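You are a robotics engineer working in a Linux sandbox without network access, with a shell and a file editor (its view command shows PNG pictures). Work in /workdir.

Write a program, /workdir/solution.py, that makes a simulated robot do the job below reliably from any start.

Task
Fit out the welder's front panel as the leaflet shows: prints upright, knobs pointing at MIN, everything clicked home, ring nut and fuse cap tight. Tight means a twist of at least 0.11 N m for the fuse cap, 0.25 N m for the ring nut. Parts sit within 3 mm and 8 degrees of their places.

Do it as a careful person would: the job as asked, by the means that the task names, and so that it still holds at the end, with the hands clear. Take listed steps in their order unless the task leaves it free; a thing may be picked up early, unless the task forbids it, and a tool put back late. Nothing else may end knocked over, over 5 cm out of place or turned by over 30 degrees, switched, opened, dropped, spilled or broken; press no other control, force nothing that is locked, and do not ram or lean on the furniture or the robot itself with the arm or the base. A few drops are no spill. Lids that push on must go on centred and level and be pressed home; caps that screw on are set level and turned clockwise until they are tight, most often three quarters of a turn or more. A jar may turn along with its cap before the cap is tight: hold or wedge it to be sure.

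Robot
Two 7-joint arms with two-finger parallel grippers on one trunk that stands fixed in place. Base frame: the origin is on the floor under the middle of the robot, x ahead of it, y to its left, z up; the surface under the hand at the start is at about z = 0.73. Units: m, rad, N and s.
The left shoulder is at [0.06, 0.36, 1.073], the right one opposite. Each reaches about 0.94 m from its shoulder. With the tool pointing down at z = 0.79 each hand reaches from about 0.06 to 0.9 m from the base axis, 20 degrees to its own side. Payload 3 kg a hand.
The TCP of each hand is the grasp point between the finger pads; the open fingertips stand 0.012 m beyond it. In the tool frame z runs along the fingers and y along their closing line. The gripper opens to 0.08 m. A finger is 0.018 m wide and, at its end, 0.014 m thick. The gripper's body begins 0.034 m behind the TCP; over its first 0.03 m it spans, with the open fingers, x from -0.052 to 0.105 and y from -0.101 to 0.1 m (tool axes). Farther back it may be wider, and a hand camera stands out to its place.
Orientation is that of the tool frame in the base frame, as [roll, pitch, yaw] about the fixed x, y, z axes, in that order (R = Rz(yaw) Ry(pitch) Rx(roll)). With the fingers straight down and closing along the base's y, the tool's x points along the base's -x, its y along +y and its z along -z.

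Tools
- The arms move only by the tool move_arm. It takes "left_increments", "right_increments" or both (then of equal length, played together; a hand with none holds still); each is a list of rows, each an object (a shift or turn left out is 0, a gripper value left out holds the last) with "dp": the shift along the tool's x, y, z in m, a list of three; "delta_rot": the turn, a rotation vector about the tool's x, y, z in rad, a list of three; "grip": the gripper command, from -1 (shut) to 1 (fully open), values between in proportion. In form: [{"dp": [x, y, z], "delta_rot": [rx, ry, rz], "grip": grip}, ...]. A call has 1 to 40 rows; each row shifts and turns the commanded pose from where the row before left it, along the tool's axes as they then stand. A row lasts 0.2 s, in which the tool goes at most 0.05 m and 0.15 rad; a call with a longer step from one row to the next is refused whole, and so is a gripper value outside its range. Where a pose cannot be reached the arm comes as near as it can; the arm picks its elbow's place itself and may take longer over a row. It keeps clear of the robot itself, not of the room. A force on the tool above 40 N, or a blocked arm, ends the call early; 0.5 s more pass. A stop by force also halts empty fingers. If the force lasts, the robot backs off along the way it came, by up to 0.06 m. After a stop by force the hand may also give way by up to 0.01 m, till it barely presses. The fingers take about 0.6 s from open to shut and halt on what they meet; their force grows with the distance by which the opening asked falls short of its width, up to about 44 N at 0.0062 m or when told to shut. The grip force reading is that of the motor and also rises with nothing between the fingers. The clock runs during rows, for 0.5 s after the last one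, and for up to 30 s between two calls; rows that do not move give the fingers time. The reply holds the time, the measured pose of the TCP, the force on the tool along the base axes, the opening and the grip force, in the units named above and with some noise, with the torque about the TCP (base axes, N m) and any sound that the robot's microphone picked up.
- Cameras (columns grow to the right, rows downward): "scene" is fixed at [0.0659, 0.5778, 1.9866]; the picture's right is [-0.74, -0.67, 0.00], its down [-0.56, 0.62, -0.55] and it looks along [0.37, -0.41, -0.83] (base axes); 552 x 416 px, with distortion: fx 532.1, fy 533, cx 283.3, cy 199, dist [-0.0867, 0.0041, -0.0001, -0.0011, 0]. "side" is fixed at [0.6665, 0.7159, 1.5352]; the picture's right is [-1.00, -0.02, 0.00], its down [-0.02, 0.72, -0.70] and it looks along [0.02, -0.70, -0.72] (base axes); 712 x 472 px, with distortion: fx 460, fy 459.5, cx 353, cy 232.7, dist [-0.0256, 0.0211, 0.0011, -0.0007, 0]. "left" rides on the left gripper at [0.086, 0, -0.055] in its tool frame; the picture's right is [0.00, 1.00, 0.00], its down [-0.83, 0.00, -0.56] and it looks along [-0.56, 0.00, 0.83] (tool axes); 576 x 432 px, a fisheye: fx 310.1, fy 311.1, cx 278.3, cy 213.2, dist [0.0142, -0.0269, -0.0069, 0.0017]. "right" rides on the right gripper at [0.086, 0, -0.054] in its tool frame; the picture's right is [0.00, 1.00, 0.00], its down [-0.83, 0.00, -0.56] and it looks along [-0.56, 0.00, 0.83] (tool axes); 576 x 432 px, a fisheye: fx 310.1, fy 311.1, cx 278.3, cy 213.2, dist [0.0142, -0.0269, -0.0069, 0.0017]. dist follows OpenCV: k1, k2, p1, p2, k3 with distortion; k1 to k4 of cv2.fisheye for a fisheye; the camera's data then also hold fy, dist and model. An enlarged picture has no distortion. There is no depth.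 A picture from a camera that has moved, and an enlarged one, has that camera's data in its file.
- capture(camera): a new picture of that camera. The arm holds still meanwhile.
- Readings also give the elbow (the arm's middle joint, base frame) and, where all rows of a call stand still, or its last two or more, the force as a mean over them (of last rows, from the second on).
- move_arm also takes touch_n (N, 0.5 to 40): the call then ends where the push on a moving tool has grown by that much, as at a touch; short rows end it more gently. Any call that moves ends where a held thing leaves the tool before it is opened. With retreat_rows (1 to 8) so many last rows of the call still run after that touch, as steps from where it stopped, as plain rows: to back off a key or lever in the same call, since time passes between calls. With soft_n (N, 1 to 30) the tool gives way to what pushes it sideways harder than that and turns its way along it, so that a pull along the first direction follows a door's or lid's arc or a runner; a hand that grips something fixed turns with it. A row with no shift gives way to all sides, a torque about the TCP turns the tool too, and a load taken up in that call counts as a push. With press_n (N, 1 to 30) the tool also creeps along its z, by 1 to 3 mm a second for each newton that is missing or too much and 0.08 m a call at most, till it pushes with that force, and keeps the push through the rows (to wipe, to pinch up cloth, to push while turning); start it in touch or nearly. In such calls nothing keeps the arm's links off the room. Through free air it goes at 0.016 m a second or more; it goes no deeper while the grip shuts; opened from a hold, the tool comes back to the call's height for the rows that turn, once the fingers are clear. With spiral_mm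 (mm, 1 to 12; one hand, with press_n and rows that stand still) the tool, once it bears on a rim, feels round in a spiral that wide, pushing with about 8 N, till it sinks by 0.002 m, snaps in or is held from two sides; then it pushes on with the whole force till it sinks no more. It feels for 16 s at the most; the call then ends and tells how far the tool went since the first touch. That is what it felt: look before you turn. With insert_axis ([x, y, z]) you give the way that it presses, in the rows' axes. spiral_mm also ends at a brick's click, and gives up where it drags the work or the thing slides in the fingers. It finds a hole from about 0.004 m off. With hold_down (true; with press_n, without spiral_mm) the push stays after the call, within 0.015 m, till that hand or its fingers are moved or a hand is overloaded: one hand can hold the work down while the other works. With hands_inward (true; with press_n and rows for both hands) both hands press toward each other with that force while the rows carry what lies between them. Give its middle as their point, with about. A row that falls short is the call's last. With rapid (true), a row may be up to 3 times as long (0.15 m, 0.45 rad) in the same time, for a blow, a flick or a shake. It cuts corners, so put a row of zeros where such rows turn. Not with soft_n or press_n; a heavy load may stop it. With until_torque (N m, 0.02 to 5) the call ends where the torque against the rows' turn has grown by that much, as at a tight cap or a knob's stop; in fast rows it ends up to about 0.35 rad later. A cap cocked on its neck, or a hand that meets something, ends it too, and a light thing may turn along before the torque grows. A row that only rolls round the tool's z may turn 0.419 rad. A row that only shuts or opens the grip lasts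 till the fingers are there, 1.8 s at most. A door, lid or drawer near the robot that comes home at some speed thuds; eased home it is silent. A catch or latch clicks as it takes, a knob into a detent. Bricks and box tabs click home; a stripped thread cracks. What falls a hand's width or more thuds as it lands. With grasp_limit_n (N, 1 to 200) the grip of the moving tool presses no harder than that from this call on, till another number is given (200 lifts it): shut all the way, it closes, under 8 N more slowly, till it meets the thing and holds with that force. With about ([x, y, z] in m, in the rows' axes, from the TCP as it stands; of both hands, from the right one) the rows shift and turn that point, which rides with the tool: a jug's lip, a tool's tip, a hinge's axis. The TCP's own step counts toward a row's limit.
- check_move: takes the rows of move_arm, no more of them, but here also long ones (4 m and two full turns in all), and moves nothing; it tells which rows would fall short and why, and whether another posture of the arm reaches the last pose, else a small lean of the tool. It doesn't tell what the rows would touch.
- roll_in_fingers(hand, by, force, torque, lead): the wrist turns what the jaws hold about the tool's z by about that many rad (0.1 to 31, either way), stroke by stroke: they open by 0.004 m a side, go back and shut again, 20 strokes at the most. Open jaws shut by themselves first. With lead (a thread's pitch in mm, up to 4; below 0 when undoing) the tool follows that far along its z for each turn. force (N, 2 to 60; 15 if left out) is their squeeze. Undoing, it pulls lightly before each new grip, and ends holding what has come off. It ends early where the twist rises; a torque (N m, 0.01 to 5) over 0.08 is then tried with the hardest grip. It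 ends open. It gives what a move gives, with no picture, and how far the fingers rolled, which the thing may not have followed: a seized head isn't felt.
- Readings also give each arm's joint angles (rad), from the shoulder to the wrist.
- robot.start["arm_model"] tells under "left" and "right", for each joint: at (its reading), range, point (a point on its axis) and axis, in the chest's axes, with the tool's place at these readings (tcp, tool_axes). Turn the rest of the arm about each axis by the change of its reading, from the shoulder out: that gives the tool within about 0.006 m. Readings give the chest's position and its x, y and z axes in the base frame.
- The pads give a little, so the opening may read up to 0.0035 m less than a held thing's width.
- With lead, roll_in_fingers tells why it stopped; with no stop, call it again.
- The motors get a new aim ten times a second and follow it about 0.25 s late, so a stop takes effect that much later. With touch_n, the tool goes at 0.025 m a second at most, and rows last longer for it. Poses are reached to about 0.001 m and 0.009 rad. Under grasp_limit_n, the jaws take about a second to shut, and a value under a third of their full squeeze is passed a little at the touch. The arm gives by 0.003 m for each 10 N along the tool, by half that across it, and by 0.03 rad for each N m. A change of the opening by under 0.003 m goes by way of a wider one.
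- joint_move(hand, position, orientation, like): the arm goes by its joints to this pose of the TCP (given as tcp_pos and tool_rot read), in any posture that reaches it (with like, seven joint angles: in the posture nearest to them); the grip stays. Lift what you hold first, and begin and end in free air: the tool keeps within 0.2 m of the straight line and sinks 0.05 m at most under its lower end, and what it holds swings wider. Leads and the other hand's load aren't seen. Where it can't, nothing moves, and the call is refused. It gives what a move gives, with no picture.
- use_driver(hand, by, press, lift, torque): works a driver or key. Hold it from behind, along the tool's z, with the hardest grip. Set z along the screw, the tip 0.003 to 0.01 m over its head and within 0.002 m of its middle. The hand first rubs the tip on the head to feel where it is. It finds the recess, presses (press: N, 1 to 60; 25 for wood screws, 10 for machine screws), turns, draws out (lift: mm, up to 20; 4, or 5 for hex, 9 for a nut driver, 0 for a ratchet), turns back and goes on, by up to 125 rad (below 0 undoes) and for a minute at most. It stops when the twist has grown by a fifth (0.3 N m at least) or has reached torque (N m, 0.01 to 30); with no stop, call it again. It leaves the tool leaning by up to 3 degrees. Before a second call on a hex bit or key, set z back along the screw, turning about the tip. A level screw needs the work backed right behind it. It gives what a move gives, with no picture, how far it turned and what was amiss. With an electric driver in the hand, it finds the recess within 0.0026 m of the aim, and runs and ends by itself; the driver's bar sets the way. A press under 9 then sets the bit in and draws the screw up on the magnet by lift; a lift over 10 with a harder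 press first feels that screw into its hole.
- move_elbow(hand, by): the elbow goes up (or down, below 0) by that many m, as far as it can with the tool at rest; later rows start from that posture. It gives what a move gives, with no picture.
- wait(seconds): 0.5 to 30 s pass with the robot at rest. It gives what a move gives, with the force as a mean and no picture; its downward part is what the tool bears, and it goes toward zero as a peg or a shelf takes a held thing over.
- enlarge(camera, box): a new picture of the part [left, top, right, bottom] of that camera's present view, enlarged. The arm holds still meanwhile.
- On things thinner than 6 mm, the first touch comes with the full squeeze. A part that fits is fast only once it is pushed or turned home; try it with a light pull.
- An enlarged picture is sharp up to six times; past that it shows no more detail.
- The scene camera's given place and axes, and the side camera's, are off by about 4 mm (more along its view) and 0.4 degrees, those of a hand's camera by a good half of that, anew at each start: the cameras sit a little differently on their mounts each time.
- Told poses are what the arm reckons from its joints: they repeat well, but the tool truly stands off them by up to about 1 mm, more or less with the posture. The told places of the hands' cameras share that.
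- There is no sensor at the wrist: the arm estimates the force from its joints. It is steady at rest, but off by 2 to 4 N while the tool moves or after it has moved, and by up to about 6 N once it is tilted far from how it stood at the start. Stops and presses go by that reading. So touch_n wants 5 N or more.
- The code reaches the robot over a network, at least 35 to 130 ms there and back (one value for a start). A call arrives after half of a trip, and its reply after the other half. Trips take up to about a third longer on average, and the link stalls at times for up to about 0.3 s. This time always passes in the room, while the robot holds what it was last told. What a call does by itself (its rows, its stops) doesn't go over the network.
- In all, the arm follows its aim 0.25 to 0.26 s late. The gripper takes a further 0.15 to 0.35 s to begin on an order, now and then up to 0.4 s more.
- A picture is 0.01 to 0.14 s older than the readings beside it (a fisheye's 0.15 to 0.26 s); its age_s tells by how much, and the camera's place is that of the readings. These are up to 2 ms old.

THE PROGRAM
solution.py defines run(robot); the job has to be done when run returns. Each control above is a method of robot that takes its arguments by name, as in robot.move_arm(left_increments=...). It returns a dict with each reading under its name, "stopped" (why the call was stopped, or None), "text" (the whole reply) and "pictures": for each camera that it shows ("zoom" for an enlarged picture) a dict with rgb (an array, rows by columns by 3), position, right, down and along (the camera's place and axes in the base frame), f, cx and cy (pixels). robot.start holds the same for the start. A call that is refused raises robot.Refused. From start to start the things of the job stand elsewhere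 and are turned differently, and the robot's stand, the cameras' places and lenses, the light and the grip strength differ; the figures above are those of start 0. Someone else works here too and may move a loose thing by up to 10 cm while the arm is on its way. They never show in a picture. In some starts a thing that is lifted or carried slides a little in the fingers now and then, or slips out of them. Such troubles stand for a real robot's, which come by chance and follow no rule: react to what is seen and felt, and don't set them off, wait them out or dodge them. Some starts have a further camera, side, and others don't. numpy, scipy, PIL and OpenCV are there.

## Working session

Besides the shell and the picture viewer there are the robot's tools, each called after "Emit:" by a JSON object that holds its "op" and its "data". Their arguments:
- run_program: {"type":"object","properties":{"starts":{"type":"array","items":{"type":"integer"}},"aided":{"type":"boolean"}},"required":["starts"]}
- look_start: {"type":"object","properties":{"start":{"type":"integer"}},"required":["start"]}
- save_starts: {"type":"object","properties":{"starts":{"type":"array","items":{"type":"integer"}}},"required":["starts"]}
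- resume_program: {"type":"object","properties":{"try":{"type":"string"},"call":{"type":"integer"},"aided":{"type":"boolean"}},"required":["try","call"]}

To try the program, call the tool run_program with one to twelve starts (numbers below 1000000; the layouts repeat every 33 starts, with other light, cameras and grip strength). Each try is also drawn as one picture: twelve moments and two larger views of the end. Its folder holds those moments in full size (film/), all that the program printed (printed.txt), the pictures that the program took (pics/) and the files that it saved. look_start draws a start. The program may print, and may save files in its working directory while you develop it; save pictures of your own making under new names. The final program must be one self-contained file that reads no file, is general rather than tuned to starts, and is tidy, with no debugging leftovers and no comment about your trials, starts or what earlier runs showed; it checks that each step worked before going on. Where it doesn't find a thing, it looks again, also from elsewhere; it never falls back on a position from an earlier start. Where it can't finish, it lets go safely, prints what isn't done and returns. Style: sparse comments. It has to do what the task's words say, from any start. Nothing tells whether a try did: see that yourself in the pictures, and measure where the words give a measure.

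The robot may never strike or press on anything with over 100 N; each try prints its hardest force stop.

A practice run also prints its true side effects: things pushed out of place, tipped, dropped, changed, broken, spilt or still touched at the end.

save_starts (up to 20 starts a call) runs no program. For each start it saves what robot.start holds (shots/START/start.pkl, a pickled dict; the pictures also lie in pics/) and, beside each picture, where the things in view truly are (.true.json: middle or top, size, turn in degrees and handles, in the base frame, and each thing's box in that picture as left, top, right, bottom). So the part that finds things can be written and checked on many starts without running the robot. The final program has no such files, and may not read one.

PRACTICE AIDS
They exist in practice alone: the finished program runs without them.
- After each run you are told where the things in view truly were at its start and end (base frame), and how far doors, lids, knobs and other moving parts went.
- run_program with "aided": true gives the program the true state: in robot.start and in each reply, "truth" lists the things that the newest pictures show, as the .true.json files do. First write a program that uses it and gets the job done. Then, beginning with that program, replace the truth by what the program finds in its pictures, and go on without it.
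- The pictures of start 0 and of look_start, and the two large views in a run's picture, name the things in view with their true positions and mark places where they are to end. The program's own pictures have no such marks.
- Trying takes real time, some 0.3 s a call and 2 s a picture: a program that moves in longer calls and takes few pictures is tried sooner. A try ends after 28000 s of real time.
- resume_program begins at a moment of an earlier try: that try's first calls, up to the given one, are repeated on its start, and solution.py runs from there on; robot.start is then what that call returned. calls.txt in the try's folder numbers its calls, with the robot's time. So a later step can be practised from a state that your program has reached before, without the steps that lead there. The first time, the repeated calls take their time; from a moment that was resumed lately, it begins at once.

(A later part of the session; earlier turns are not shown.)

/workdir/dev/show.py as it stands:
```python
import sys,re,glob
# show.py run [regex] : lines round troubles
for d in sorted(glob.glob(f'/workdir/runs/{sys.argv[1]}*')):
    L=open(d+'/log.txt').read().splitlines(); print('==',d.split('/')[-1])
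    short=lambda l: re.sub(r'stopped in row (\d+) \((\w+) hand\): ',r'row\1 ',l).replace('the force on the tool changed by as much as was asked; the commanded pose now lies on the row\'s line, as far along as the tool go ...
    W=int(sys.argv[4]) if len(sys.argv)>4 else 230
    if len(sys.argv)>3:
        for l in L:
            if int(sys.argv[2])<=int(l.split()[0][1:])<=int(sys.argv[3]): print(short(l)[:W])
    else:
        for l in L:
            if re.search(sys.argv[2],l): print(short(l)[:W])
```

Emit:
{"op": "run_program", "data": {"starts": [197,165,166,167,168,169,172,173,177,182], "aided": true}}

```text
start 197: the program ran to its end; ended at 1782 s after 839 calls; force stops 0; side effects: none; picture: runs/027_start197/film.png
truly, at the start (base frame, m): insulating bush middle [0.599, -0.155, 0.741], turned 95.0 degrees; torch connector middle [0.464, 0.04, 0.748], turned -136.0 degrees; panel fuse middle [0.58, -0.246, 0.75], turned -92.0 degrees; volt meter middle [0.507, 0.435, 0.742], turned -8.0 degrees; amp meter middle [0.405, 0.44, 0.742], turned 71.0 degrees; gas rocker middle [0.427, 0.187, 0.745], turned -51.0 degrees; power rocker middle [0.919, 0.276, 0.745], turned 138.0 degrees; voltage knob middle [0.593, 0.249, 0.763], turned 4.0 degrees; speed knob middle [0.583, 0.406, 0.763], turned -86.0 degrees; ready lens middle [0.401, -0.382, 0.745], turned -25.0 degrees; overheat lens middle [0.451, -0.046, 0.745], turned 83.0 degrees; minus terminal middle [0.902, 0.357, 0.745], turned -34.0 degrees; plus terminal middle [0.5, 0.188, 0.745], turned 83.0 degrees; ring nut middle [0.718, -0.28, 0.765], turned -92.0 degrees; fuse cap middle [0.577, -0.353, 0.765], turned -92.0 degrees; torch parts board middle [0.656, -0.279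, 0.742], turned -92.0 degrees
truly, at the end (base frame, m): insulating bush middle [0.6, -0.003, 0.777], turned 105.0 degrees; torch connector middle [0.6, -0.003, 0.788], turned -90.0 degrees; panel fuse middle [0.604, -0.073, 0.774], turned -124.0 degrees; volt meter middle [0.726, 0.118, 0.766], turned -90.0 degrees; amp meter middle [0.71, 0.071, 0.782], turned -15.0 degrees; gas rocker middle [0.726, -0.018, 0.769], turned -90.0 degrees; power rocker middle [0.726, -0.07, 0.769], turned -89.0 degrees; voltage knob middle [0.664, 0.118, 0.782], turned -90.0 degrees; speed knob middle [0.664, 0.048, 0.782], turned -90.0 degrees; ready lens middle [0.676, -0.018, 0.769], turned 29.0 degrees; overheat lens middle [0.676, -0.07, 0.769], turned 43.0 degrees; minus terminal middle [0.594, 0.13, 0.768], turned -174.0 degrees; plus terminal middle [0.594, 0.078, 0.768], turned 63.0 degrees; ring nut middle [0.6, -0.002, 0.785], turned -109.0 degrees; fuse cap middle [0.604, -0.074, 0.784], turned -89.0 degrees
the amp meter slipped out of the fingers
the amp meter is not to be found
not done: the amp meter
the gas rocker slipped out of the fingers
the ready lens slipped out of the fingers
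the fuse slipped out of the fingers
the fuse has moved
not done: amp meter
elbow -0.403 wall -0.528 j4 2.79 calls 839 clock 1782 real 2644

start 165: the program ran to its end; ended at 2554 s after 1192 calls; force stops 0; side effects: none; picture: runs/027_start165/film.png
truly, at the start (base frame, m): insulating bush middle [0.579, -0.497, 0.741], turned 100.0 degrees; torch connector middle [0.521, -0.253, 0.748], turned 121.0 degrees; panel fuse middle [0.625, -0.324, 0.75], turned -85.0 degrees; volt meter middle [0.516, 0.024, 0.742], turned 73.0 degrees; amp meter middle [0.789, 0.029, 0.747], turned -177.0 degrees; gas rocker middle [0.498, 0.334, 0.745], turned -20.0 degrees; power rocker middle [0.851, 0.372, 0.745], turned 32.0 degrees; voltage knob middle [0.594, 0.161, 0.763], turned -1.0 degrees; speed knob middle [0.596, 0.318, 0.763], turned -91.0 degrees; ready lens middle [0.554, -0.351, 0.745], turned -150.0 degrees; overheat lens middle [0.462, -0.425, 0.745], turned -9.0 degrees; minus terminal middle [0.874, 0.205, 0.745], turned 99.0 degrees; plus terminal middle [0.492, 0.174, 0.745], turned 43.0 degrees; ring nut middle [0.766, -0.343, 0.765], turned -85.0 degrees; fuse cap middle [0.642, -0.408, 0.765], turned -69.0 degrees; torch parts board middle [0.704, -0.348, 0.742], turned -85.0 degrees
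truly, at the end (base frame, m): insulating bush middle [0.601, -0.102, 0.777], turned 159.0 degrees; torch connector middle [0.601, -0.102, 0.788], turned -90.0 degrees; panel fuse middle [0.584, -0.262, 0.733], turned -14.0 degrees; volt meter middle [0.726, 0.018, 0.766], turned -90.0 degrees; amp meter middle [0.726, -0.052, 0.766], turned -90.0 degrees; gas rocker middle [0.726, -0.118, 0.769], turned -90.0 degrees; power rocker middle [0.726, -0.17, 0.769], turned -90.0 degrees; voltage knob middle [0.664, 0.018, 0.782], turned -90.0 degrees; speed knob middle [0.664, -0.052, 0.782], turned -90.0 degrees; ready lens middle [0.676, -0.118, 0.769], turned 155.0 degrees; overheat lens middle [0.676, -0.17, 0.769], turned 22.0 degrees; minus terminal middle [0.594, 0.03, 0.768], turned 165.0 degrees; plus terminal middle [0.594, -0.022, 0.768], turned -133.0 degrees; ring nut middle [0.6, -0.102, 0.785], turned -58.0 degrees; fuse cap middle [0.604, -0.174, 0.784], turned -96.0 degrees
the amp meter has moved
the ready lens slipped out of the fingers
the ring nut slipped out of the fingers
the fuse slipped out of the fingers
there is no way to take the fuse
the fuse has moved
there is no way to take the fuse
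there is no way to take the fuse
there is no way to take the fuse
not done: the fuse
the plus terminal slipped out of the fingers
the minus terminal slipped out of the fingers
not done: fuse
elbow -0.490 wall -0.630 j4 2.81 calls 1192 clock 2554 real 3266

start 166: the program ran to its end; ended at 2095 s after 1017 calls; force stops 0; side effects: none; picture: runs/027_start166/film.png
truly, at the start (base frame, m): insulating bush middle [0.529, -0.212, 0.741], turned 168.0 degrees; torch connector middle [0.507, 0.075, 0.748], turned 115.0 degrees; panel fuse middle [0.616, -0.301, 0.75], turned -86.0 degrees; volt meter middle [0.497, 0.231, 0.742], turned 74.0 degrees; amp meter middle [0.777, 0.232, 0.742], turned 91.0 degrees; gas rocker middle [0.861, 0.311, 0.745], turned -166.0 degrees; power rocker middle [0.669, 0.436, 0.745], turned -83.0 degrees; voltage knob middle [0.578, 0.201, 0.763], turned 0.0 degrees; speed knob middle [0.597, 0.263, 0.763], turned -152.0 degrees; ready lens middle [0.553, -0.348, 0.745], turned -33.0 degrees; overheat lens middle [0.432, -0.258, 0.745], turned -111.0 degrees; minus terminal middle [0.432, 0.065, 0.745], turned -46.0 degrees; plus terminal middle [0.429, 0.17, 0.745], turned 146.0 degrees; ring nut middle [0.755, -0.339, 0.765], turned 6.0 degrees; fuse cap middle [0.621, -0.373, 0.765], turned -134.0 degrees; control parts board middle [0.65, 0.28, 0.742], turned -90.0 degrees
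truly, at the end (base frame, m): insulating bush middle [0.6, -0.053, 0.777], turned -173.0 degrees; torch connector middle [0.599, -0.053, 0.788], turned -90.0 degrees; panel fuse middle [0.633, -0.14, 0.773], turned -52.0 degrees; volt meter middle [0.726, 0.068, 0.766], turned -90.0 degrees; amp meter middle [0.726, -0.002, 0.766], turned -90.0 degrees; gas rocker middle [0.726, -0.068, 0.769], turned -90.0 degrees; power rocker middle [0.726, -0.12, 0.769], turned -89.0 degrees; voltage knob middle [0.664, 0.068, 0.782], turned -92.0 degrees; speed knob middle [0.664, -0.002, 0.782], turned -90.0 degrees; ready lens middle [0.676, -0.068, 0.769], turned -75.0 degrees; overheat lens middle [0.676, -0.12, 0.769], turned -109.0 degrees; minus terminal middle [0.594, 0.08, 0.768], turned -101.0 degrees; plus terminal middle [0.594, 0.028, 0.768], turned 127.0 degrees; ring nut middle [0.6, -0.052, 0.785], turned -16.0 degrees; fuse cap middle [0.604, -0.124, 0.784], turned -95.0 degrees
the volt meter slipped out of the fingers
the amp meter slipped out of the fingers
the gas rocker slipped out of the fingers
the overheat lens slipped out of the fingers
the fuse slipped out of the fingers
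there is no way to take the fuse
there is no way to take the fuse
there is no way to take the fuse
there is no way to take the fuse
there is no way to take the fuse
not done: the fuse
the minus terminal slipped out of the fingers
not done: fuse
elbow -0.452 wall -0.580 j4 2.72 calls 1017 clock 2095 real 2910

start 167: the program ran to its end; ended at 3721 s after 1533 calls; force stops 0; side effects: none; picture: runs/027_start167/film.png
truly, at the start (base frame, m): insulating bush middle [0.611, -0.535, 0.741], turned -93.0 degrees; torch connector middle [0.7, -0.32, 0.754], turned -90.0 degrees; panel fuse middle [0.638, -0.334, 0.75], turned -90.0 degrees; volt meter middle [0.449, 0.22, 0.742], turned 165.0 degrees; amp meter middle [0.421, -0.013, 0.742], turned 151.0 degrees; gas rocker middle [0.663, 0.371, 0.745], turned -15.0 degrees; power rocker middle [0.843, 0.062, 0.745], turned -83.0 degrees; voltage knob middle [0.628, 0.152, 0.763], turned 0.0 degrees; speed knob middle [0.628, 0.309, 0.763], turned -90.0 degrees; ready lens middle [0.577, -0.267, 0.745], turned -115.0 degrees; overheat lens middle [0.507, -0.202, 0.745], turned 21.0 degrees; minus terminal middle [0.527, -0.011, 0.745], turned -100.0 degrees; plus terminal middle [0.846, 0.18, 0.745], turned 117.0 degrees; ring nut middle [0.776, -0.365, 0.765], turned -90.0 degrees; fuse cap middle [0.638, -0.441, 0.765], turned -90.0 degrees; control parts board middle [0.7, 0.23, 0.742], turned -90.0 degrees
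truly, at the end (base frame, m): insulating bush middle [0.65, -0.103, 0.777], turned -30.0 degrees; torch connector middle [0.65, -0.102, 0.788], turned -160.0 degrees; panel fuse middle [0.652, -0.125, 0.773], turned 96.0 degrees; volt meter middle [0.776, 0.018, 0.766], turned -90.0 degrees; amp meter middle [0.776, -0.052, 0.766], turned -90.0 degrees; gas rocker middle [0.776, -0.118, 0.769], turned -90.0 degrees; power rocker middle [0.776, -0.17, 0.769], turned -89.0 degrees; voltage knob middle [0.707, 0.049, 0.784], turned 77.0 degrees; speed knob middle [0.714, -0.052, 0.782], turned -90.0 degrees; ready lens middle [0.726, -0.118, 0.769], turned -9.0 degrees; overheat lens middle [0.726, -0.17, 0.769], turned -9.0 degrees; minus terminal middle [0.45, 0.001, 0.745], turned -152.0 degrees; plus terminal middle [0.644, -0.022, 0.768], turned 87.0 degrees; ring nut middle [0.65, -0.102, 0.79], turned 177.0 degrees; fuse cap middle [0.654, -0.174, 0.784], turned -91.0 degrees
the ready lens slipped out of the fingers
the ring nut slipped out of the fingers
the ring nut has moved
the ring nut has turned the connector
the ring nut has turned the connector
the ring nut has turned the connector
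the ring nut has turned the connector
not done: the ring nut
the fuse slipped out of the fingers
the fuse is not seated
there is no way to take the fuse
there is no way to take the fuse
there is no way to take the fuse
there is no way to take the fuse
not done: the fuse
the minus terminal slipped out of the fingers
not done: the minus terminal
the voltage knob slipped out of the fingers
there is no way to take the voltage knob
there is no way to take the voltage knob
there is no way to take the voltage knob
there is no way to take the voltage knob
there is no way to take the voltage knob
not done: the voltage knob
not done: ring nut, fuse, minus terminal, voltage knob
elbow -0.504 wall -0.630 j4 2.68 calls 1533 clock 3721 real 4499

start 168: the program ran to its end; ended at 2986 s after 1288 calls; force stops 1, the hardest at 46 N; side effects: none; picture: runs/027_start168/film.png
truly, at the start (base frame, m): insulating bush middle [0.438, -0.261, 0.741], turned -32.0 degrees; torch connector middle [0.573, -0.532, 0.748], turned -155.0 degrees; panel fuse middle [0.589, -0.323, 0.75], turned -94.0 degrees; volt meter middle [0.45, -0.021, 0.742], turned -168.0 degrees; amp meter middle [0.593, 0.402, 0.742], turned -114.0 degrees; gas rocker middle [0.488, 0.044, 0.745], turned -119.0 degrees; power rocker middle [0.791, 0.292, 0.745], turned 175.0 degrees; voltage knob middle [0.578, 0.152, 0.763], turned 0.0 degrees; speed knob middle [0.578, 0.309, 0.763], turned -90.0 degrees; ready lens middle [0.461, -0.197, 0.745], turned 125.0 degrees; overheat lens middle [0.501, -0.276, 0.745], turned 30.0 degrees; minus terminal middle [0.788, 0.11, 0.745], turned -119.0 degrees; plus terminal middle [0.853, 0.38, 0.745], turned -175.0 degrees; ring nut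 middle [0.734, -0.366, 0.765], turned -94.0 degrees; fuse cap middle [0.581, -0.43, 0.765], turned -94.0 degrees; torch parts board middle [0.663, -0.359, 0.742], turned -94.0 degrees
truly, at the end (base frame, m): insulating bush middle [0.6, -0.102, 0.777], turned -28.0 degrees; torch connector middle [0.601, -0.102, 0.788], turned -90.0 degrees; volt meter middle [0.757, -0.04, 0.782], turned -91.0 degrees; amp meter middle [0.726, -0.051, 0.766], turned -90.0 degrees; gas rocker middle [0.726, -0.118, 0.769], turned -90.0 degrees; power rocker middle [0.726, -0.17, 0.769], turned -89.0 degrees; voltage knob middle [0.664, 0.018, 0.782], turned -90.0 degrees; speed knob middle [0.664, -0.052, 0.782], turned -90.0 degrees; ready lens middle [0.676, -0.118, 0.769], turned 85.0 degrees; overheat lens middle [0.676, -0.17, 0.769], turned -148.0 degrees; minus terminal middle [0.594, 0.03, 0.768], turned -98.0 degrees; plus terminal middle [0.594, -0.022, 0.768], turned 156.0 degrees; ring nut middle [0.6, -0.102, 0.785], turned -49.0 degrees; fuse cap middle [0.604, -0.174, 0.784], turned -90.0 degrees
the volt meter slipped out of the fingers
the volt meter is not to be found
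not done: the volt meter
the amp meter does not go in
there is no view of the amp meter
the power rocker slipped out of the fingers
the overheat lens slipped out of the fingers
the overheat lens has moved
the torch connector slipped out of the fingers
the minus terminal slipped out of the fingers
the voltage knob slipped out of the fingers
not done: volt meter
elbow -0.489 wall -0.630 j4 2.75 calls 1288 clock 2986 real 3928

start 169: the program ran to its end; ended at 2852 s after 1392 calls; force stops 0; side effects: none; picture: runs/027_start169/film.png
truly, at the start (base frame, m): insulating bush middle [0.594, -0.234, 0.741], turned -177.0 degrees; torch connector middle [0.555, -0.478, 0.748], turned 153.0 degrees; panel fuse middle [0.679, -0.267, 0.75], turned -96.0 degrees; volt meter middle [0.868, 0.343, 0.742], turned 84.0 degrees; amp meter middle [0.691, 0.457, 0.742], turned -146.0 degrees; gas rocker middle [0.862, 0.113, 0.742], turned 175.0 degrees; power rocker middle [0.848, 0.247, 0.745], turned -116.0 degrees; voltage knob middle [0.621, 0.163, 0.744], turned -178.0 degrees; speed knob middle [0.628, 0.359, 0.763], turned -90.0 degrees; ready lens middle [0.611, -0.286, 0.745], turned 5.0 degrees; overheat lens middle [0.535, -0.313, 0.745], turned 131.0 degrees; minus terminal middle [0.517, 0.054, 0.745], turned 19.0 degrees; plus terminal middle [0.495, 0.245, 0.745], turned 135.0 degrees; ring nut middle [0.814, -0.31, 0.765], turned -96.0 degrees; fuse cap middle [0.669, -0.373, 0.765], turned -96.0 degrees; control parts board middle [0.7, 0.28, 0.742], turned -90.0 degrees
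truly, at the end (base frame, m): insulating bush middle [0.651, -0.052, 0.777], turned 146.0 degrees; torch connector middle [0.651, -0.052, 0.788], turned -90.0 degrees; panel fuse middle [0.617, -0.111, 0.773], turned 33.0 degrees; volt meter middle [0.776, 0.068, 0.766], turned -90.0 degrees; amp meter middle [0.776, -0.002, 0.766], turned -90.0 degrees; gas rocker middle [0.776, -0.068, 0.769], turned -90.0 degrees; power rocker middle [0.776, -0.12, 0.769], turned -90.0 degrees; voltage knob middle [0.714, 0.068, 0.782], turned -89.0 degrees; speed knob middle [0.714, -0.002, 0.782], turned -90.0 degrees; ready lens middle [0.726, -0.068, 0.769], turned -44.0 degrees; overheat lens middle [0.726, -0.12, 0.769], turned -56.0 degrees; minus terminal middle [0.644, 0.08, 0.768], turned 29.0 degrees; plus terminal middle [0.644, 0.028, 0.768], turned -178.0 degrees; ring nut middle [0.65, -0.052, 0.785], turned -112.0 degrees; fuse cap middle [0.654, -0.124, 0.784], turned -91.0 degrees
the amp meter slipped out of the fingers
the ready lens has moved
the overheat lens slipped out of the fingers
the insulating bush slipped out of the fingers
the fuse slipped out of the fingers
there is no way to take the fuse
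there is no way to take the fuse
there is no way to take the fuse
there is no way to take the fuse
there is no way to take the fuse
not done: the fuse
the fuse cap slipped out of the fingers
the fingers do not get to the fuse cap
the plus terminal slipped out of the fingers
not done: fuse
elbow -0.451 wall -0.578 j4 2.69 calls 1392 clock 2852 real 3625

start 172: the program ran to its end; ended at 1802 s after 877 calls; force stops 0; side effects: none; picture: runs/027_start172/film.png
truly, at the start (base frame, m): insulating bush middle [0.871, -0.479, 0.741], turned 126.0 degrees; torch connector middle [0.483, -0.281, 0.748], turned 15.0 degrees; panel fuse middle [0.589, -0.446, 0.75], turned -93.0 degrees; volt meter middle [0.575, -0.029, 0.742], turned 86.0 degrees; amp meter middle [0.468, -0.196, 0.742], turned -9.0 degrees; gas rocker middle [0.527, 0.186, 0.745], turned -172.0 degrees; power rocker middle [0.471, 0.155, 0.745], turned -104.0 degrees; voltage knob middle [0.628, 0.052, 0.763], turned 0.0 degrees; speed knob middle [0.628, 0.209, 0.763], turned -90.0 degrees; ready lens middle [0.813, -0.403, 0.745], turned -100.0 degrees; overheat lens middle [0.553, -0.229, 0.745], turned -107.0 degrees; minus terminal middle [0.644, 0.306, 0.745], turned -146.0 degrees; plus terminal middle [0.764, 0.287, 0.745], turned 3.0 degrees; ring nut middle [0.726, -0.484, 0.765], turned -93.0 degrees; fuse cap middle [0.583, -0.553, 0.765], turned -93.0 degrees; control parts board middle [0.7, 0.13, 0.742], turned -90.0 degrees
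truly, at the end (base frame, m): insulating bush middle [0.65, -0.202, 0.777], turned 103.0 degrees; torch connector middle [0.651, -0.201, 0.788], turned -89.0 degrees; volt meter middle [0.776, -0.082, 0.766], turned -90.0 degrees; amp meter middle [0.776, -0.152, 0.766], turned -90.0 degrees; gas rocker middle [0.776, -0.218, 0.769], turned -90.0 degrees; power rocker middle [0.776, -0.27, 0.769], turned -90.0 degrees; voltage knob middle [0.714, -0.082, 0.782], turned -89.0 degrees; speed knob middle [0.714, -0.152, 0.782], turned -90.0 degrees; ready lens middle [0.726, -0.218, 0.769], turned -122.0 degrees; overheat lens middle [0.726, -0.27, 0.769], turned -147.0 degrees; minus terminal middle [0.644, -0.07, 0.768], turned -147.0 degrees; plus terminal middle [0.644, -0.122, 0.768], turned 3.0 degrees; ring nut middle [0.65, -0.202, 0.785], turned -54.0 degrees; fuse cap middle [0.654, -0.274, 0.784], turned -85.0 degrees
the volt meter slipped out of the fingers
the ready lens slipped out of the fingers
the insulating bush slipped out of the fingers
the insulating bush slipped out of the fingers
the insulating bush slipped out of the fingers
the fuse cap slipped out of the fingers
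the minus terminal slipped out of the fingers
the panel is fitted out
elbow -0.494 wall -0.728 j4 2.74 calls 877 clock 1802 real 2470

start 173: the program ran to its end; ended at 1596 s after 805 calls; force stops 0; side effects: none; picture: runs/027_start173/film.png
truly, at the start (base frame, m): insulating bush middle [0.452, -0.422, 0.741], turned -72.0 degrees; torch connector middle [0.469, -0.1, 0.748], turned 91.0 degrees; panel fuse middle [0.541, -0.342, 0.75], turned -92.0 degrees; volt meter middle [0.649, 0.401, 0.742], turned -119.0 degrees; amp meter middle [0.386, 0.282, 0.742], turned 112.0 degrees; gas rocker middle [0.779, 0.148, 0.745], turned -126.0 degrees; power rocker middle [0.787, 0.358, 0.745], turned 141.0 degrees; voltage knob middle [0.578, 0.152, 0.763], turned 0.0 degrees; speed knob middle [0.56, 0.28, 0.763], turned 3.0 degrees; ready lens middle [0.789, -0.307, 0.745], turned 113.0 degrees; overheat lens middle [0.549, -0.511, 0.745], turned -103.0 degrees; minus terminal middle [0.477, 0.048, 0.745], turned -154.0 degrees; plus terminal middle [0.399, 0.128, 0.745], turned -129.0 degrees; ring nut middle [0.679, -0.376, 0.765], turned -92.0 degrees; fuse cap middle [0.538, -0.449, 0.765], turned -92.0 degrees; control parts board middle [0.65, 0.23, 0.742], turned -90.0 degrees
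truly, at the end (base frame, m): torch connector middle [0.601, -0.101, 0.788], turned -90.0 degrees; volt meter middle [0.726, 0.018, 0.766], turned -90.0 degrees; amp meter middle [0.726, -0.052, 0.766], turned -91.0 degrees; gas rocker middle [0.726, -0.118, 0.769], turned -89.0 degrees; power rocker middle [0.726, -0.17, 0.769], turned -90.0 degrees; voltage knob middle [0.634, -0.008, 0.779], turned 80.0 degrees; speed knob middle [0.664, -0.052, 0.782], turned -90.0 degrees; ready lens middle [0.676, -0.118, 0.769], turned 73.0 degrees; overheat lens middle [0.676, -0.17, 0.769], turned -74.0 degrees; minus terminal middle [0.594, 0.03, 0.768], turned -153.0 degrees; plus terminal middle [0.594, -0.022, 0.768], turned -147.0 degrees; ring nut middle [0.6, -0.102, 0.785], turned -45.0 degrees; fuse cap middle [0.604, -0.174, 0.784], turned -87.0 degrees
the power rocker slipped out of the fingers
the fuse slipped out of the fingers
the fingers missed the fuse
the plus terminal slipped out of the fingers
the fingers missed the plus terminal
the voltage knob slipped out of the fingers
there is no way to take the voltage knob
there is no way to take the voltage knob
there is no way to take the voltage knob
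there is no way to take the voltage knob
there is no way to take the voltage knob
not done: the voltage knob
not done: voltage knob
elbow -0.483 wall -0.630 j4 2.77 calls 805 clock 1596 real 2063

start 177: the program ran to its end; ended at 2326 s after 1094 calls; force stops 0; side effects: none; picture: runs/027_start177/film.png
truly, at the start (base frame, m): insulating bush middle [0.457, -0.12, 0.741], turned -157.0 degrees; torch connector middle [0.522, -0.341, 0.748], turned 130.0 degrees; panel fuse middle [0.626, -0.346, 0.75], turned -89.0 degrees; volt meter middle [0.489, 0.016, 0.742], turned 159.0 degrees; amp meter middle [0.474, 0.214, 0.742], turned 115.0 degrees; gas rocker middle [0.749, 0.373, 0.745], turned 29.0 degrees; power rocker middle [0.8, 0.252, 0.745], turned 110.0 degrees; voltage knob middle [0.578, 0.152, 0.763], turned 0.0 degrees; speed knob middle [0.587, 0.253, 0.763], turned 112.0 degrees; ready lens middle [0.576, -0.494, 0.745], turned -162.0 degrees; overheat lens middle [0.474, -0.046, 0.745], turned -147.0 degrees; minus terminal middle [0.425, 0.103, 0.745], turned 95.0 degrees; plus terminal middle [0.858, 0.329, 0.745], turned -146.0 degrees; ring nut middle [0.765, -0.375, 0.765], turned -89.0 degrees; fuse cap middle [0.627, -0.453, 0.765], turned -89.0 degrees; control parts board middle [0.65, 0.23, 0.742], turned -90.0 degrees
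truly, at the end (base frame, m): insulating bush middle [0.6, -0.102, 0.777], turned -161.0 degrees; torch connector middle [0.6, -0.103, 0.788], turned -89.0 degrees; volt meter middle [0.726, 0.018, 0.766], turned -90.0 degrees; amp meter middle [0.726, -0.052, 0.766], turned -90.0 degrees; gas rocker middle [0.726, -0.118, 0.769], turned -90.0 degrees; power rocker middle [0.726, -0.17, 0.769], turned -90.0 degrees; voltage knob middle [0.664, 0.018, 0.782], turned -90.0 degrees; speed knob middle [0.664, -0.052, 0.782], turned -89.0 degrees; ready lens middle [0.676, -0.118, 0.769], turned -132.0 degrees; overheat lens middle [0.676, -0.17, 0.769], turned 173.0 degrees; minus terminal middle [0.594, 0.03, 0.768], turned 46.0 degrees; plus terminal middle [0.594, -0.022, 0.768], turned 50.0 degrees; ring nut middle [0.6, -0.102, 0.785], turned -91.0 degrees; fuse cap middle [0.604, -0.174, 0.784], turned -87.0 degrees
the volt meter slipped out of the fingers
the insulating bush slipped out of the fingers
the torch connector slipped out of the fingers
the ring nut slipped out of the fingers
the ring nut slipped out of the fingers
the ring nut slipped out of the fingers
the fuse slipped out of the fingers
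the plus terminal slipped out of the fingers
the minus terminal slipped out of the fingers
the panel is fitted out
elbow -0.489 wall -0.630 j4 2.77 calls 1094 clock 2326 real 2901

start 182: the program ran to its end; ended at 1588 s after 797 calls; force stops 0; side effects: none; picture: runs/027_start182/film.png
truly, at the start (base frame, m): insulating bush middle [0.421, -0.207, 0.741], turned -103.0 degrees; torch connector middle [0.806, -0.289, 0.748], turned -153.0 degrees; panel fuse middle [0.574, -0.29, 0.75], turned -90.0 degrees; volt meter middle [0.551, 0.457, 0.742], turned -14.0 degrees; amp meter middle [0.639, 0.445, 0.742], turned 4.0 degrees; gas rocker middle [0.762, 0.389, 0.745], turned 166.0 degrees; power rocker middle [0.855, 0.287, 0.745], turned 67.0 degrees; voltage knob middle [0.519, 0.199, 0.763], turned -3.0 degrees; speed knob middle [0.528, 0.284, 0.763], turned -94.0 degrees; ready lens middle [0.801, -0.204, 0.745], turned -38.0 degrees; overheat lens middle [0.794, -0.165, 0.738], turned -57.0 degrees; minus terminal middle [0.778, 0.196, 0.745], turned 86.0 degrees; plus terminal middle [0.498, 0.048, 0.745], turned 62.0 degrees; ring nut middle [0.7, -0.327, 0.765], turned 158.0 degrees; fuse cap middle [0.574, -0.397, 0.765], turned -90.0 degrees; torch parts board middle [0.65, -0.32, 0.742], turned -90.0 degrees
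truly, at the end (base frame, m): insulating bush middle [0.6, -0.051, 0.777], turned -83.0 degrees; torch connector middle [0.6, -0.052, 0.788], turned -90.0 degrees; panel fuse middle [0.604, -0.124, 0.774], turned -93.0 degrees; volt meter middle [0.726, 0.068, 0.766], turned -90.0 degrees; amp meter middle [0.726, -0.002, 0.766], turned -90.0 degrees; gas rocker middle [0.726, -0.068, 0.769], turned -90.0 degrees; power rocker middle [0.726, -0.12, 0.769], turned -90.0 degrees; voltage knob middle [0.664, 0.068, 0.782], turned -90.0 degrees; speed knob middle [0.664, -0.002, 0.782], turned -90.0 degrees; ready lens middle [0.676, -0.068, 0.769], turned -18.0 degrees; overheat lens middle [0.676, -0.12, 0.769], turned 61.0 degrees; minus terminal middle [0.594, 0.08, 0.768], turned 50.0 degrees; plus terminal middle [0.594, 0.028, 0.768], turned 65.0 degrees; ring nut middle [0.6, -0.052, 0.785], turned 134.0 degrees; fuse cap middle [0.604, -0.124, 0.784], turned -87.0 degrees
the amp meter slipped out of the fingers
the power rocker slipped out of the fingers
the torch connector slipped out of the fingers
the fuse cap slipped out of the fingers
the panel is fitted out
elbow -0.446 wall -0.580 j4 2.71 calls 797 clock 1588 real 2126
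```

```bash
cd /workdir; python3 dev/drops.py 027 all | cut -c1-240
```

```text
027_start165 #280-315 ready lens OK  board [0.6, -0.272, 0.769] T0 loc [202. -61.] []
027_start165 #421-519 ring nut OK  board [0.68, -0.297, 0.765] T180 loc [227.  19.] []
027_start165 #551-917 fuse BAD panel [0.609, -0.2, 0.786] T0 loc [130. -52.] ['there is no way to take', 'has moved', 'there is no way to take', 'there is no way to take', 'there is no way to take']
027_start165 #962-1063 plus terminal OK  mat [0.353, 0.24, 0.744] T74 loc [-311. -307.] []
027_start165 #1081-1140 minus terminal OK  mat [0.525, 0.131, 0.744] T74 loc [-201. -135.] []
027_start166 #86-154 volt meter OK  board [0.597, 0.19, 0.768] T8 loc [-211.  -62.] []
027_start166 #174-253 amp meter OK  panel [0.559, 0.011, 0.782] T0 loc [ -32. -101.] []
027_start166 #273-375 gas rocker OK  panel [0.716, -0.073, 0.786] T82 loc [53. 56.] []
027_start166 #455-555 overheat lens OK  jig [0.601, -0.163, 0.781] T0 loc [142. -59.] []
027_start166 #685-783 fuse BAD panel [0.633, -0.14, 0.773] T90 loc [120. -27.] ['there is no way to take', 'there is no way to take', 'there is no way to take', 'there is no way to take', 'there is no way to take']
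027_start166 #860-964 minus terminal OK  mat [0.515, 0.065, 0.744] T74 loc [ -86. -145.] []
027_start167 #242-439 ready lens OK  panel [0.702, -0.133, 0.778] T80 loc [63. -9.] []
027_start167 #548-962 ring nut BAD mat [0.562, -0.3, 0.741] T180 loc [ 229. -149.] ['has moved', 'has turned the connector', 'has turned the connector', 'has turned the connector', 'has turned the connector']
027_start167 #995-1075 fuse BAD board [0.638, -0.334, 0.75] T0 loc [264. -73.] ['is not seated', 'there is no way to take', 'there is no way to take', 'there is no way to take', 'there is no way to take']
027_start167 #1149-1447 minus terminal BAD mat [0.509, -0.007, 0.744] T74 loc [ -64. -201.] []
027_start167 #1467-1505 voltage knob BAD panel [0.707, 0.049, 0.784] T101 loc [-119.   -3.] ['there is no way to take', 'there is no way to take', 'there is no way to take', 'there is no way to take', 'there is no way to take']
027_start168 #86-208 volt meter BAD panel [0.736, -0.045, 0.782] T180 loc [-25.  76.] ['is not to be found']
027_start168 #506-545 power rocker OK  board [0.668, 0.185, 0.769] T0 loc [-255.    8.] []
027_start168 #590-771 overheat lens OK  mat [0.653, -0.235, 0.741] T113 loc [165.  -7.] ['has moved']
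027_start168 #821-910 torch connector OK  mat [0.602, -0.238, 0.752] T34 loc [168. -58.] []
027_start168 #1059-1138 minus terminal OK  mat [0.684, 0.109, 0.744] T74 loc [-179.   24.] []
027_start168 #1157-1260 voltage knob OK  panel [0.636, 0.049, 0.783] T99 loc [-119.  -24.] []
027_start169 #125-159 amp meter OK  board [0.731, 0.236, 0.766] T0 loc [-256.   22.] []
027_start169 #555-642 overheat lens OK  mat [0.586, -0.329, 0.738] T80 loc [ 309. -123.] []
027_start169 #661-813 insulating bush OK  mat [0.619, -0.322, 0.741] T180 loc [302. -90.] []
027_start169 #906-966 fuse BAD panel [0.617, -0.111, 0.773] T90 loc [ 91. -92.] ['there is no way to take', 'there is no way to take', 'there is no way to take', 'there is no way to take', 'there is no way to take']
027_start169 #989-1233 fuse cap OK  mat [0.585, -0.204, 0.741] T180 loc [ 184. -124.] ['the fingers do not get to']
027_start169 #1251-1316 plus terminal OK  mat [0.568, 0.083, 0.744] T74 loc [-103. -141.] []
027_start172 #84-127 volt meter OK  panel [0.752, -0.083, 0.782] T0 loc [-87.  42.] []
027_start172 #221-256 ready lens OK  panel [0.763, -0.291, 0.785] T0 loc [121.  53.] []
027_start172 #301-390 insulating bush OK  mat [0.559, -0.375, 0.747] T75 loc [ 205. -151.] []
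027_start172 #390-424 insulating bush OK  mat [0.548, -0.183, 0.741] T180 loc [  13. -162.] []
027_start172 #424-531 insulating bush OK  mat [0.548, -0.182, 0.741] T180 loc [  12. -162.] []
027_start172 #648-692 fuse cap OK  mat [0.636, -0.352, 0.741] T0 loc [182. -74.] []
027_start172 #736-821 minus terminal OK  panel [0.643, -0.038, 0.785] T0 loc [-132.  -67.] []
027_start173 #166-270 power rocker OK  mat [0.662, 0.107, 0.745] T0 loc [-177.    2.] []
027_start173 #435-526 fuse OK  mat [0.587, -0.246, 0.733] T90 loc [176. -73.] ['the fingers missed']
027_start173 #578-627 plus terminal OK  panel [0.576, -0.007, 0.785] T0 loc [-63. -84.] ['the fingers missed']
027_start173 #666-779 voltage knob BAD panel [0.634, -0.008, 0.779] T180 loc [-62. -26.] ['there is no way to take', 'there is no way to take', 'there is no way to take', 'there is no way to take', 'there is no way to take']
027_start177 #77-109 volt meter OK  mat [0.488, 0.016, 0.742] T0 loc [ -85. -172.] []
027_start177 #284-396 insulating bush OK  mat [0.503, -0.17, 0.741] T180 loc [ 101. -158.] []
027_start177 #414-468 torch connector OK  panel [0.593, -0.115, 0.806] T0 loc [ 46. -68.] []
027_start177 #491-558 ring nut OK  mat [0.633, -0.262, 0.756] T137 loc [193. -28.] []
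027_start177 #558-659 ring nut OK  mat [0.387, -0.011, 0.756] T90 loc [ -59. -273.] []
027_start177 #659-735 ring nut OK  mat [0.38, -0.005, 0.756] T90 loc [ -65. -280.] []
027_start177 #766-842 fuse OK  mat [0.595, -0.244, 0.733] T90 loc [175. -66.] []
027_start177 #898-958 plus terminal OK  mat [0.844, 0.309, 0.744] T74 loc [-377.  185.] []
027_start177 #974-1040 minus terminal OK  mat [0.474, 0.076, 0.744] T74 loc [-145. -186.] []
027_start182 #102-190 amp meter OK  mat [0.767, 0.15, 0.748] T106 loc [-169.  107.] []
027_start182 #238-320 power rocker OK  mat [0.623, 0.151, 0.749] T104 loc [-171.  -37.] []
027_start182 #468-513 torch connector OK  mat [0.815, -0.293, 0.748] T0 loc [274. 154.] []
027_start182 #613-668 fuse cap OK  mat [0.596, -0.2, 0.741] T0 loc [180. -65.] []
027_start197 #127-252 amp meter BAD panel [0.709, 0.07, 0.782] T180 loc [-40.  49.] ['is not to be found']
027_start197 #275-341 gas rocker OK  mat [0.515, 0.146, 0.742] T82 loc [-117. -144.] []
027_start197 #415-455 ready lens OK  panel [0.62, -0.091, 0.785] T0 loc [121. -40.] []
027_start197 #627-697 fuse OK  mat [0.595, -0.133, 0.746] T0 loc [163. -65.] ['has moved']
46 of 56
```

```bash
cd /workdir; python3 dev/show.py 027_start167 'ring nut|turn|TWIST|roll|recheck|connector' | grep -v search | cut -c1-220 | head -60
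```

```text
== 027_start167
#502 inspect torch connector right 2 [torch connector:82/87/w2947 e0.1,-0.7 y-2.4]
#503 plan torch connector right final 0.3 pitch 0 at [0.0 0.0 36.0] w 26 open 38 rel 38 goal [0.6498 -0.1031 0.7698] tilt 0
#505 turned 60/60/w216 e-0.3,-0.7 y-0.4
#516 in hand torch connector [[0.2 1.4 1.1], tilt, 0, yaw, -89]
#526 turn torch connector 1 -89
#526 mounted torch connector
#534 inspect ring nut right 3 [ring nut:94/94/w8858 e-1.1,-0.6, fuse cap:91/91/w6 FAR@0.779,-0.371 T94/0, fuse cap:81/81/w3 FAR@0.778,-0.369 T108/0]
#535 plan ring nut right final 0.5 pitch 0 at [0.0 0.0 20.0] w 51 open 63 rel 64 goal [0.6498 -0.1031 0.7791] tilt 0
#548 DROP ring nut [0.6817 -0.1687 0.8652]
#548 !! the ring nut slipped out of the fingers
#566 inspect ring nut right 3 [ring nut:102/102/w6869 e-0.8,-1.2 T179/180, ring nut:102/102/w6846 e-0.8,-1.2 T179/180, ring nut:81/81/w1616 e-0.5,-1.4 T0/180]
#570 recheck 1 -89
#573 plan ring nut left stage 19.6 pitch 150 at [0.7 3.9 0.0] w 52 open 58 rel 58 goal [0.424 -0.007 0.7555] tilt 90
#575 !! the ring nut has moved
#585 inspect ring nut right 3 [ring nut:101/101/w6770 e-0.7,-0.9 T179/180, ring nut:101/101/w6740 e-0.7,-0.9 T179/180, ring nut:80/80/w1614 e-0.6,-1.0 T0/180]
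#591 recheck 0 -89
#594 plan ring nut left stage 18.0 pitch 155 at [-0.7 -3.9 4.0] w 52 open 63 rel 63 goal [0.4212 -0.0066 0.7574] tilt 95
#613 inspect ring nut left 3 [ring nut:75/75/w2552 e1.3,-0.2 T91/90, ring nut:75/75/w2534 e1.2,-0.2,z1.0 T91/90, fuse cap:76/76/w24 FAR@0.434,-0.003 T108/0]
#619 recheck 1 -89
#620 plan ring nut right stage 6.0 pitch 50 at [0.0 4.0 16.0] w 52 open 64 rel 59 goal [0.4273 0.0059 0.7388] tilt 20
#642 inspect ring nut left 3 [ring nut:92/92/w7962 e1.7,-0.0, fuse cap:68/68/w0 FAR@0.431,0.008 T102/0, fuse cap:72/72/w0 FAR@0.434,-0.006 T121/0]
#648 recheck 0 -89
#651 plan ring nut left final 0.5 pitch 0 at [0.0 0.0 20.0] w 51 open 63 rel 63 goal [0.6514 -0.1017 0.7791] tilt 0
#664 in hand ring nut [[0.2098 -0.8361 -0.0002], tilt, 0, yaw, -153]
#667 roll 12.01 None None [0.6505 -0.1018 0.8025]
#668 roll 9.774 the twist at the wrist rose to the torque asked for None [0.6502 -0.1019 0.8002]
#671 turn torch connector -70 -160
#678 !! the ring nut has turned the connector
#744 inspect ring nut right 3 [ring nut:68/68/w1976 e0.1,-0.9]
#747 plan ring nut left final 0.5 pitch 0 at [0.0 0.0 20.0] w 51 open 63 rel 63 goal [0.6514 -0.1017 0.7791] tilt 0
#759 roll 12.01 None None [0.6499 -0.1018 0.7886]
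#760 roll 3.386 the twist at the wrist rose to the torque asked for None [0.6503 -0.1022 0.7875]
#763 turn torch connector -70 -160
#770 !! the ring nut has turned the connector
#829 inspect ring nut right 3 [ring nut:47/47/w764 e-0.5,-0.8]
#832 plan ring nut left final 0.5 pitch 0 at [0.0 0.0 20.0] w 51 open 63 rel 63 goal [0.6514 -0.1017 0.7791] tilt 0
#844 roll 12.01 None None [0.6506 -0.1022 0.7882]
#845 roll 2.461 the twist at the wrist rose to the torque asked for None [0.6503 -0.1019 0.7873]
#848 turn torch connector -70 -160
#855 !! the ring nut has turned the connector
#922 inspect ring nut right 3 []
#930 inspect ring nut right 3 []
#938 inspect ring nut left 3 [ring nut:70/70/w2441 e2.4,0.7,z1.0, ring nut:39/39/w6 e3.0,0.6 T174/0]
#939 plan ring nut left final 0.5 pitch 0 at [0.0 0.0 20.0] w 51 open 63 rel 63 goal [0.6514 -0.1017 0.7791] tilt 0
#951 roll 12.01 None None [0.6503 -0.1024 0.7895]
#952 roll 3.368 the twist at the wrist rose to the torque asked for None [0.6502 -0.1021 0.7883]
#955 turn torch connector -70 -160
#962 !! the ring nut has turned the connector
#962 !! not done: the ring nut
#1087 turned 60/60/w216 e-0.9,0.2 y0.5
#1103 roll 12.01 None None [0.6537 -0.1744 0.7964]
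#1104 roll 6.144 the twist at the wrist rose to the torque asked for None [0.6534 -0.175 0.7961]
#1456 turned 60/60/w216 e1.5,-0.3 y-0.3
#1512 turned 60/60/w216 e1.4,0.4 y-0.7
#1531 turn speed knob -1 -90
#1533 !! not done: ring nut, fuse, minus terminal, voltage knob
```

```bash
cd /workdir; ls; wc -l src/*.py; cat dev/build.sh; ls runs | tail -15
```

```text
__pycache__
dev
pics
runs
shots
solution.py
src
start0
view
   238 src/a_core.py
   152 src/b_view.py
   251 src/c_bench.py
   423 src/d_parts.py
   359 src/e_find.py
   374 src/f_plan.py
   572 src/g_job.py
  2369 total
#!/bin/bash
# build.sh [final]
cd /workdir
if [ "$1" = final ]; then cat src/*.py | grep -v '#DEV' | python3 -c "
import sys; s=sys.stdin.read(); print(s.replace('    job = Job(robot)\n        job.run()','    Job(robot).run()'),end='')" > solution.py
else cat src/*.py dev/spy.py $2 > solution.py; fi
python3 -m py_compile solution.py && wc -l solution.py
025_start160
025_start162
025_start163
025_start164
026_start156
027_start165
027_start166
027_start167
027_start168
027_start169
027_start172
027_start173
027_start177
027_start182
027_start197
```

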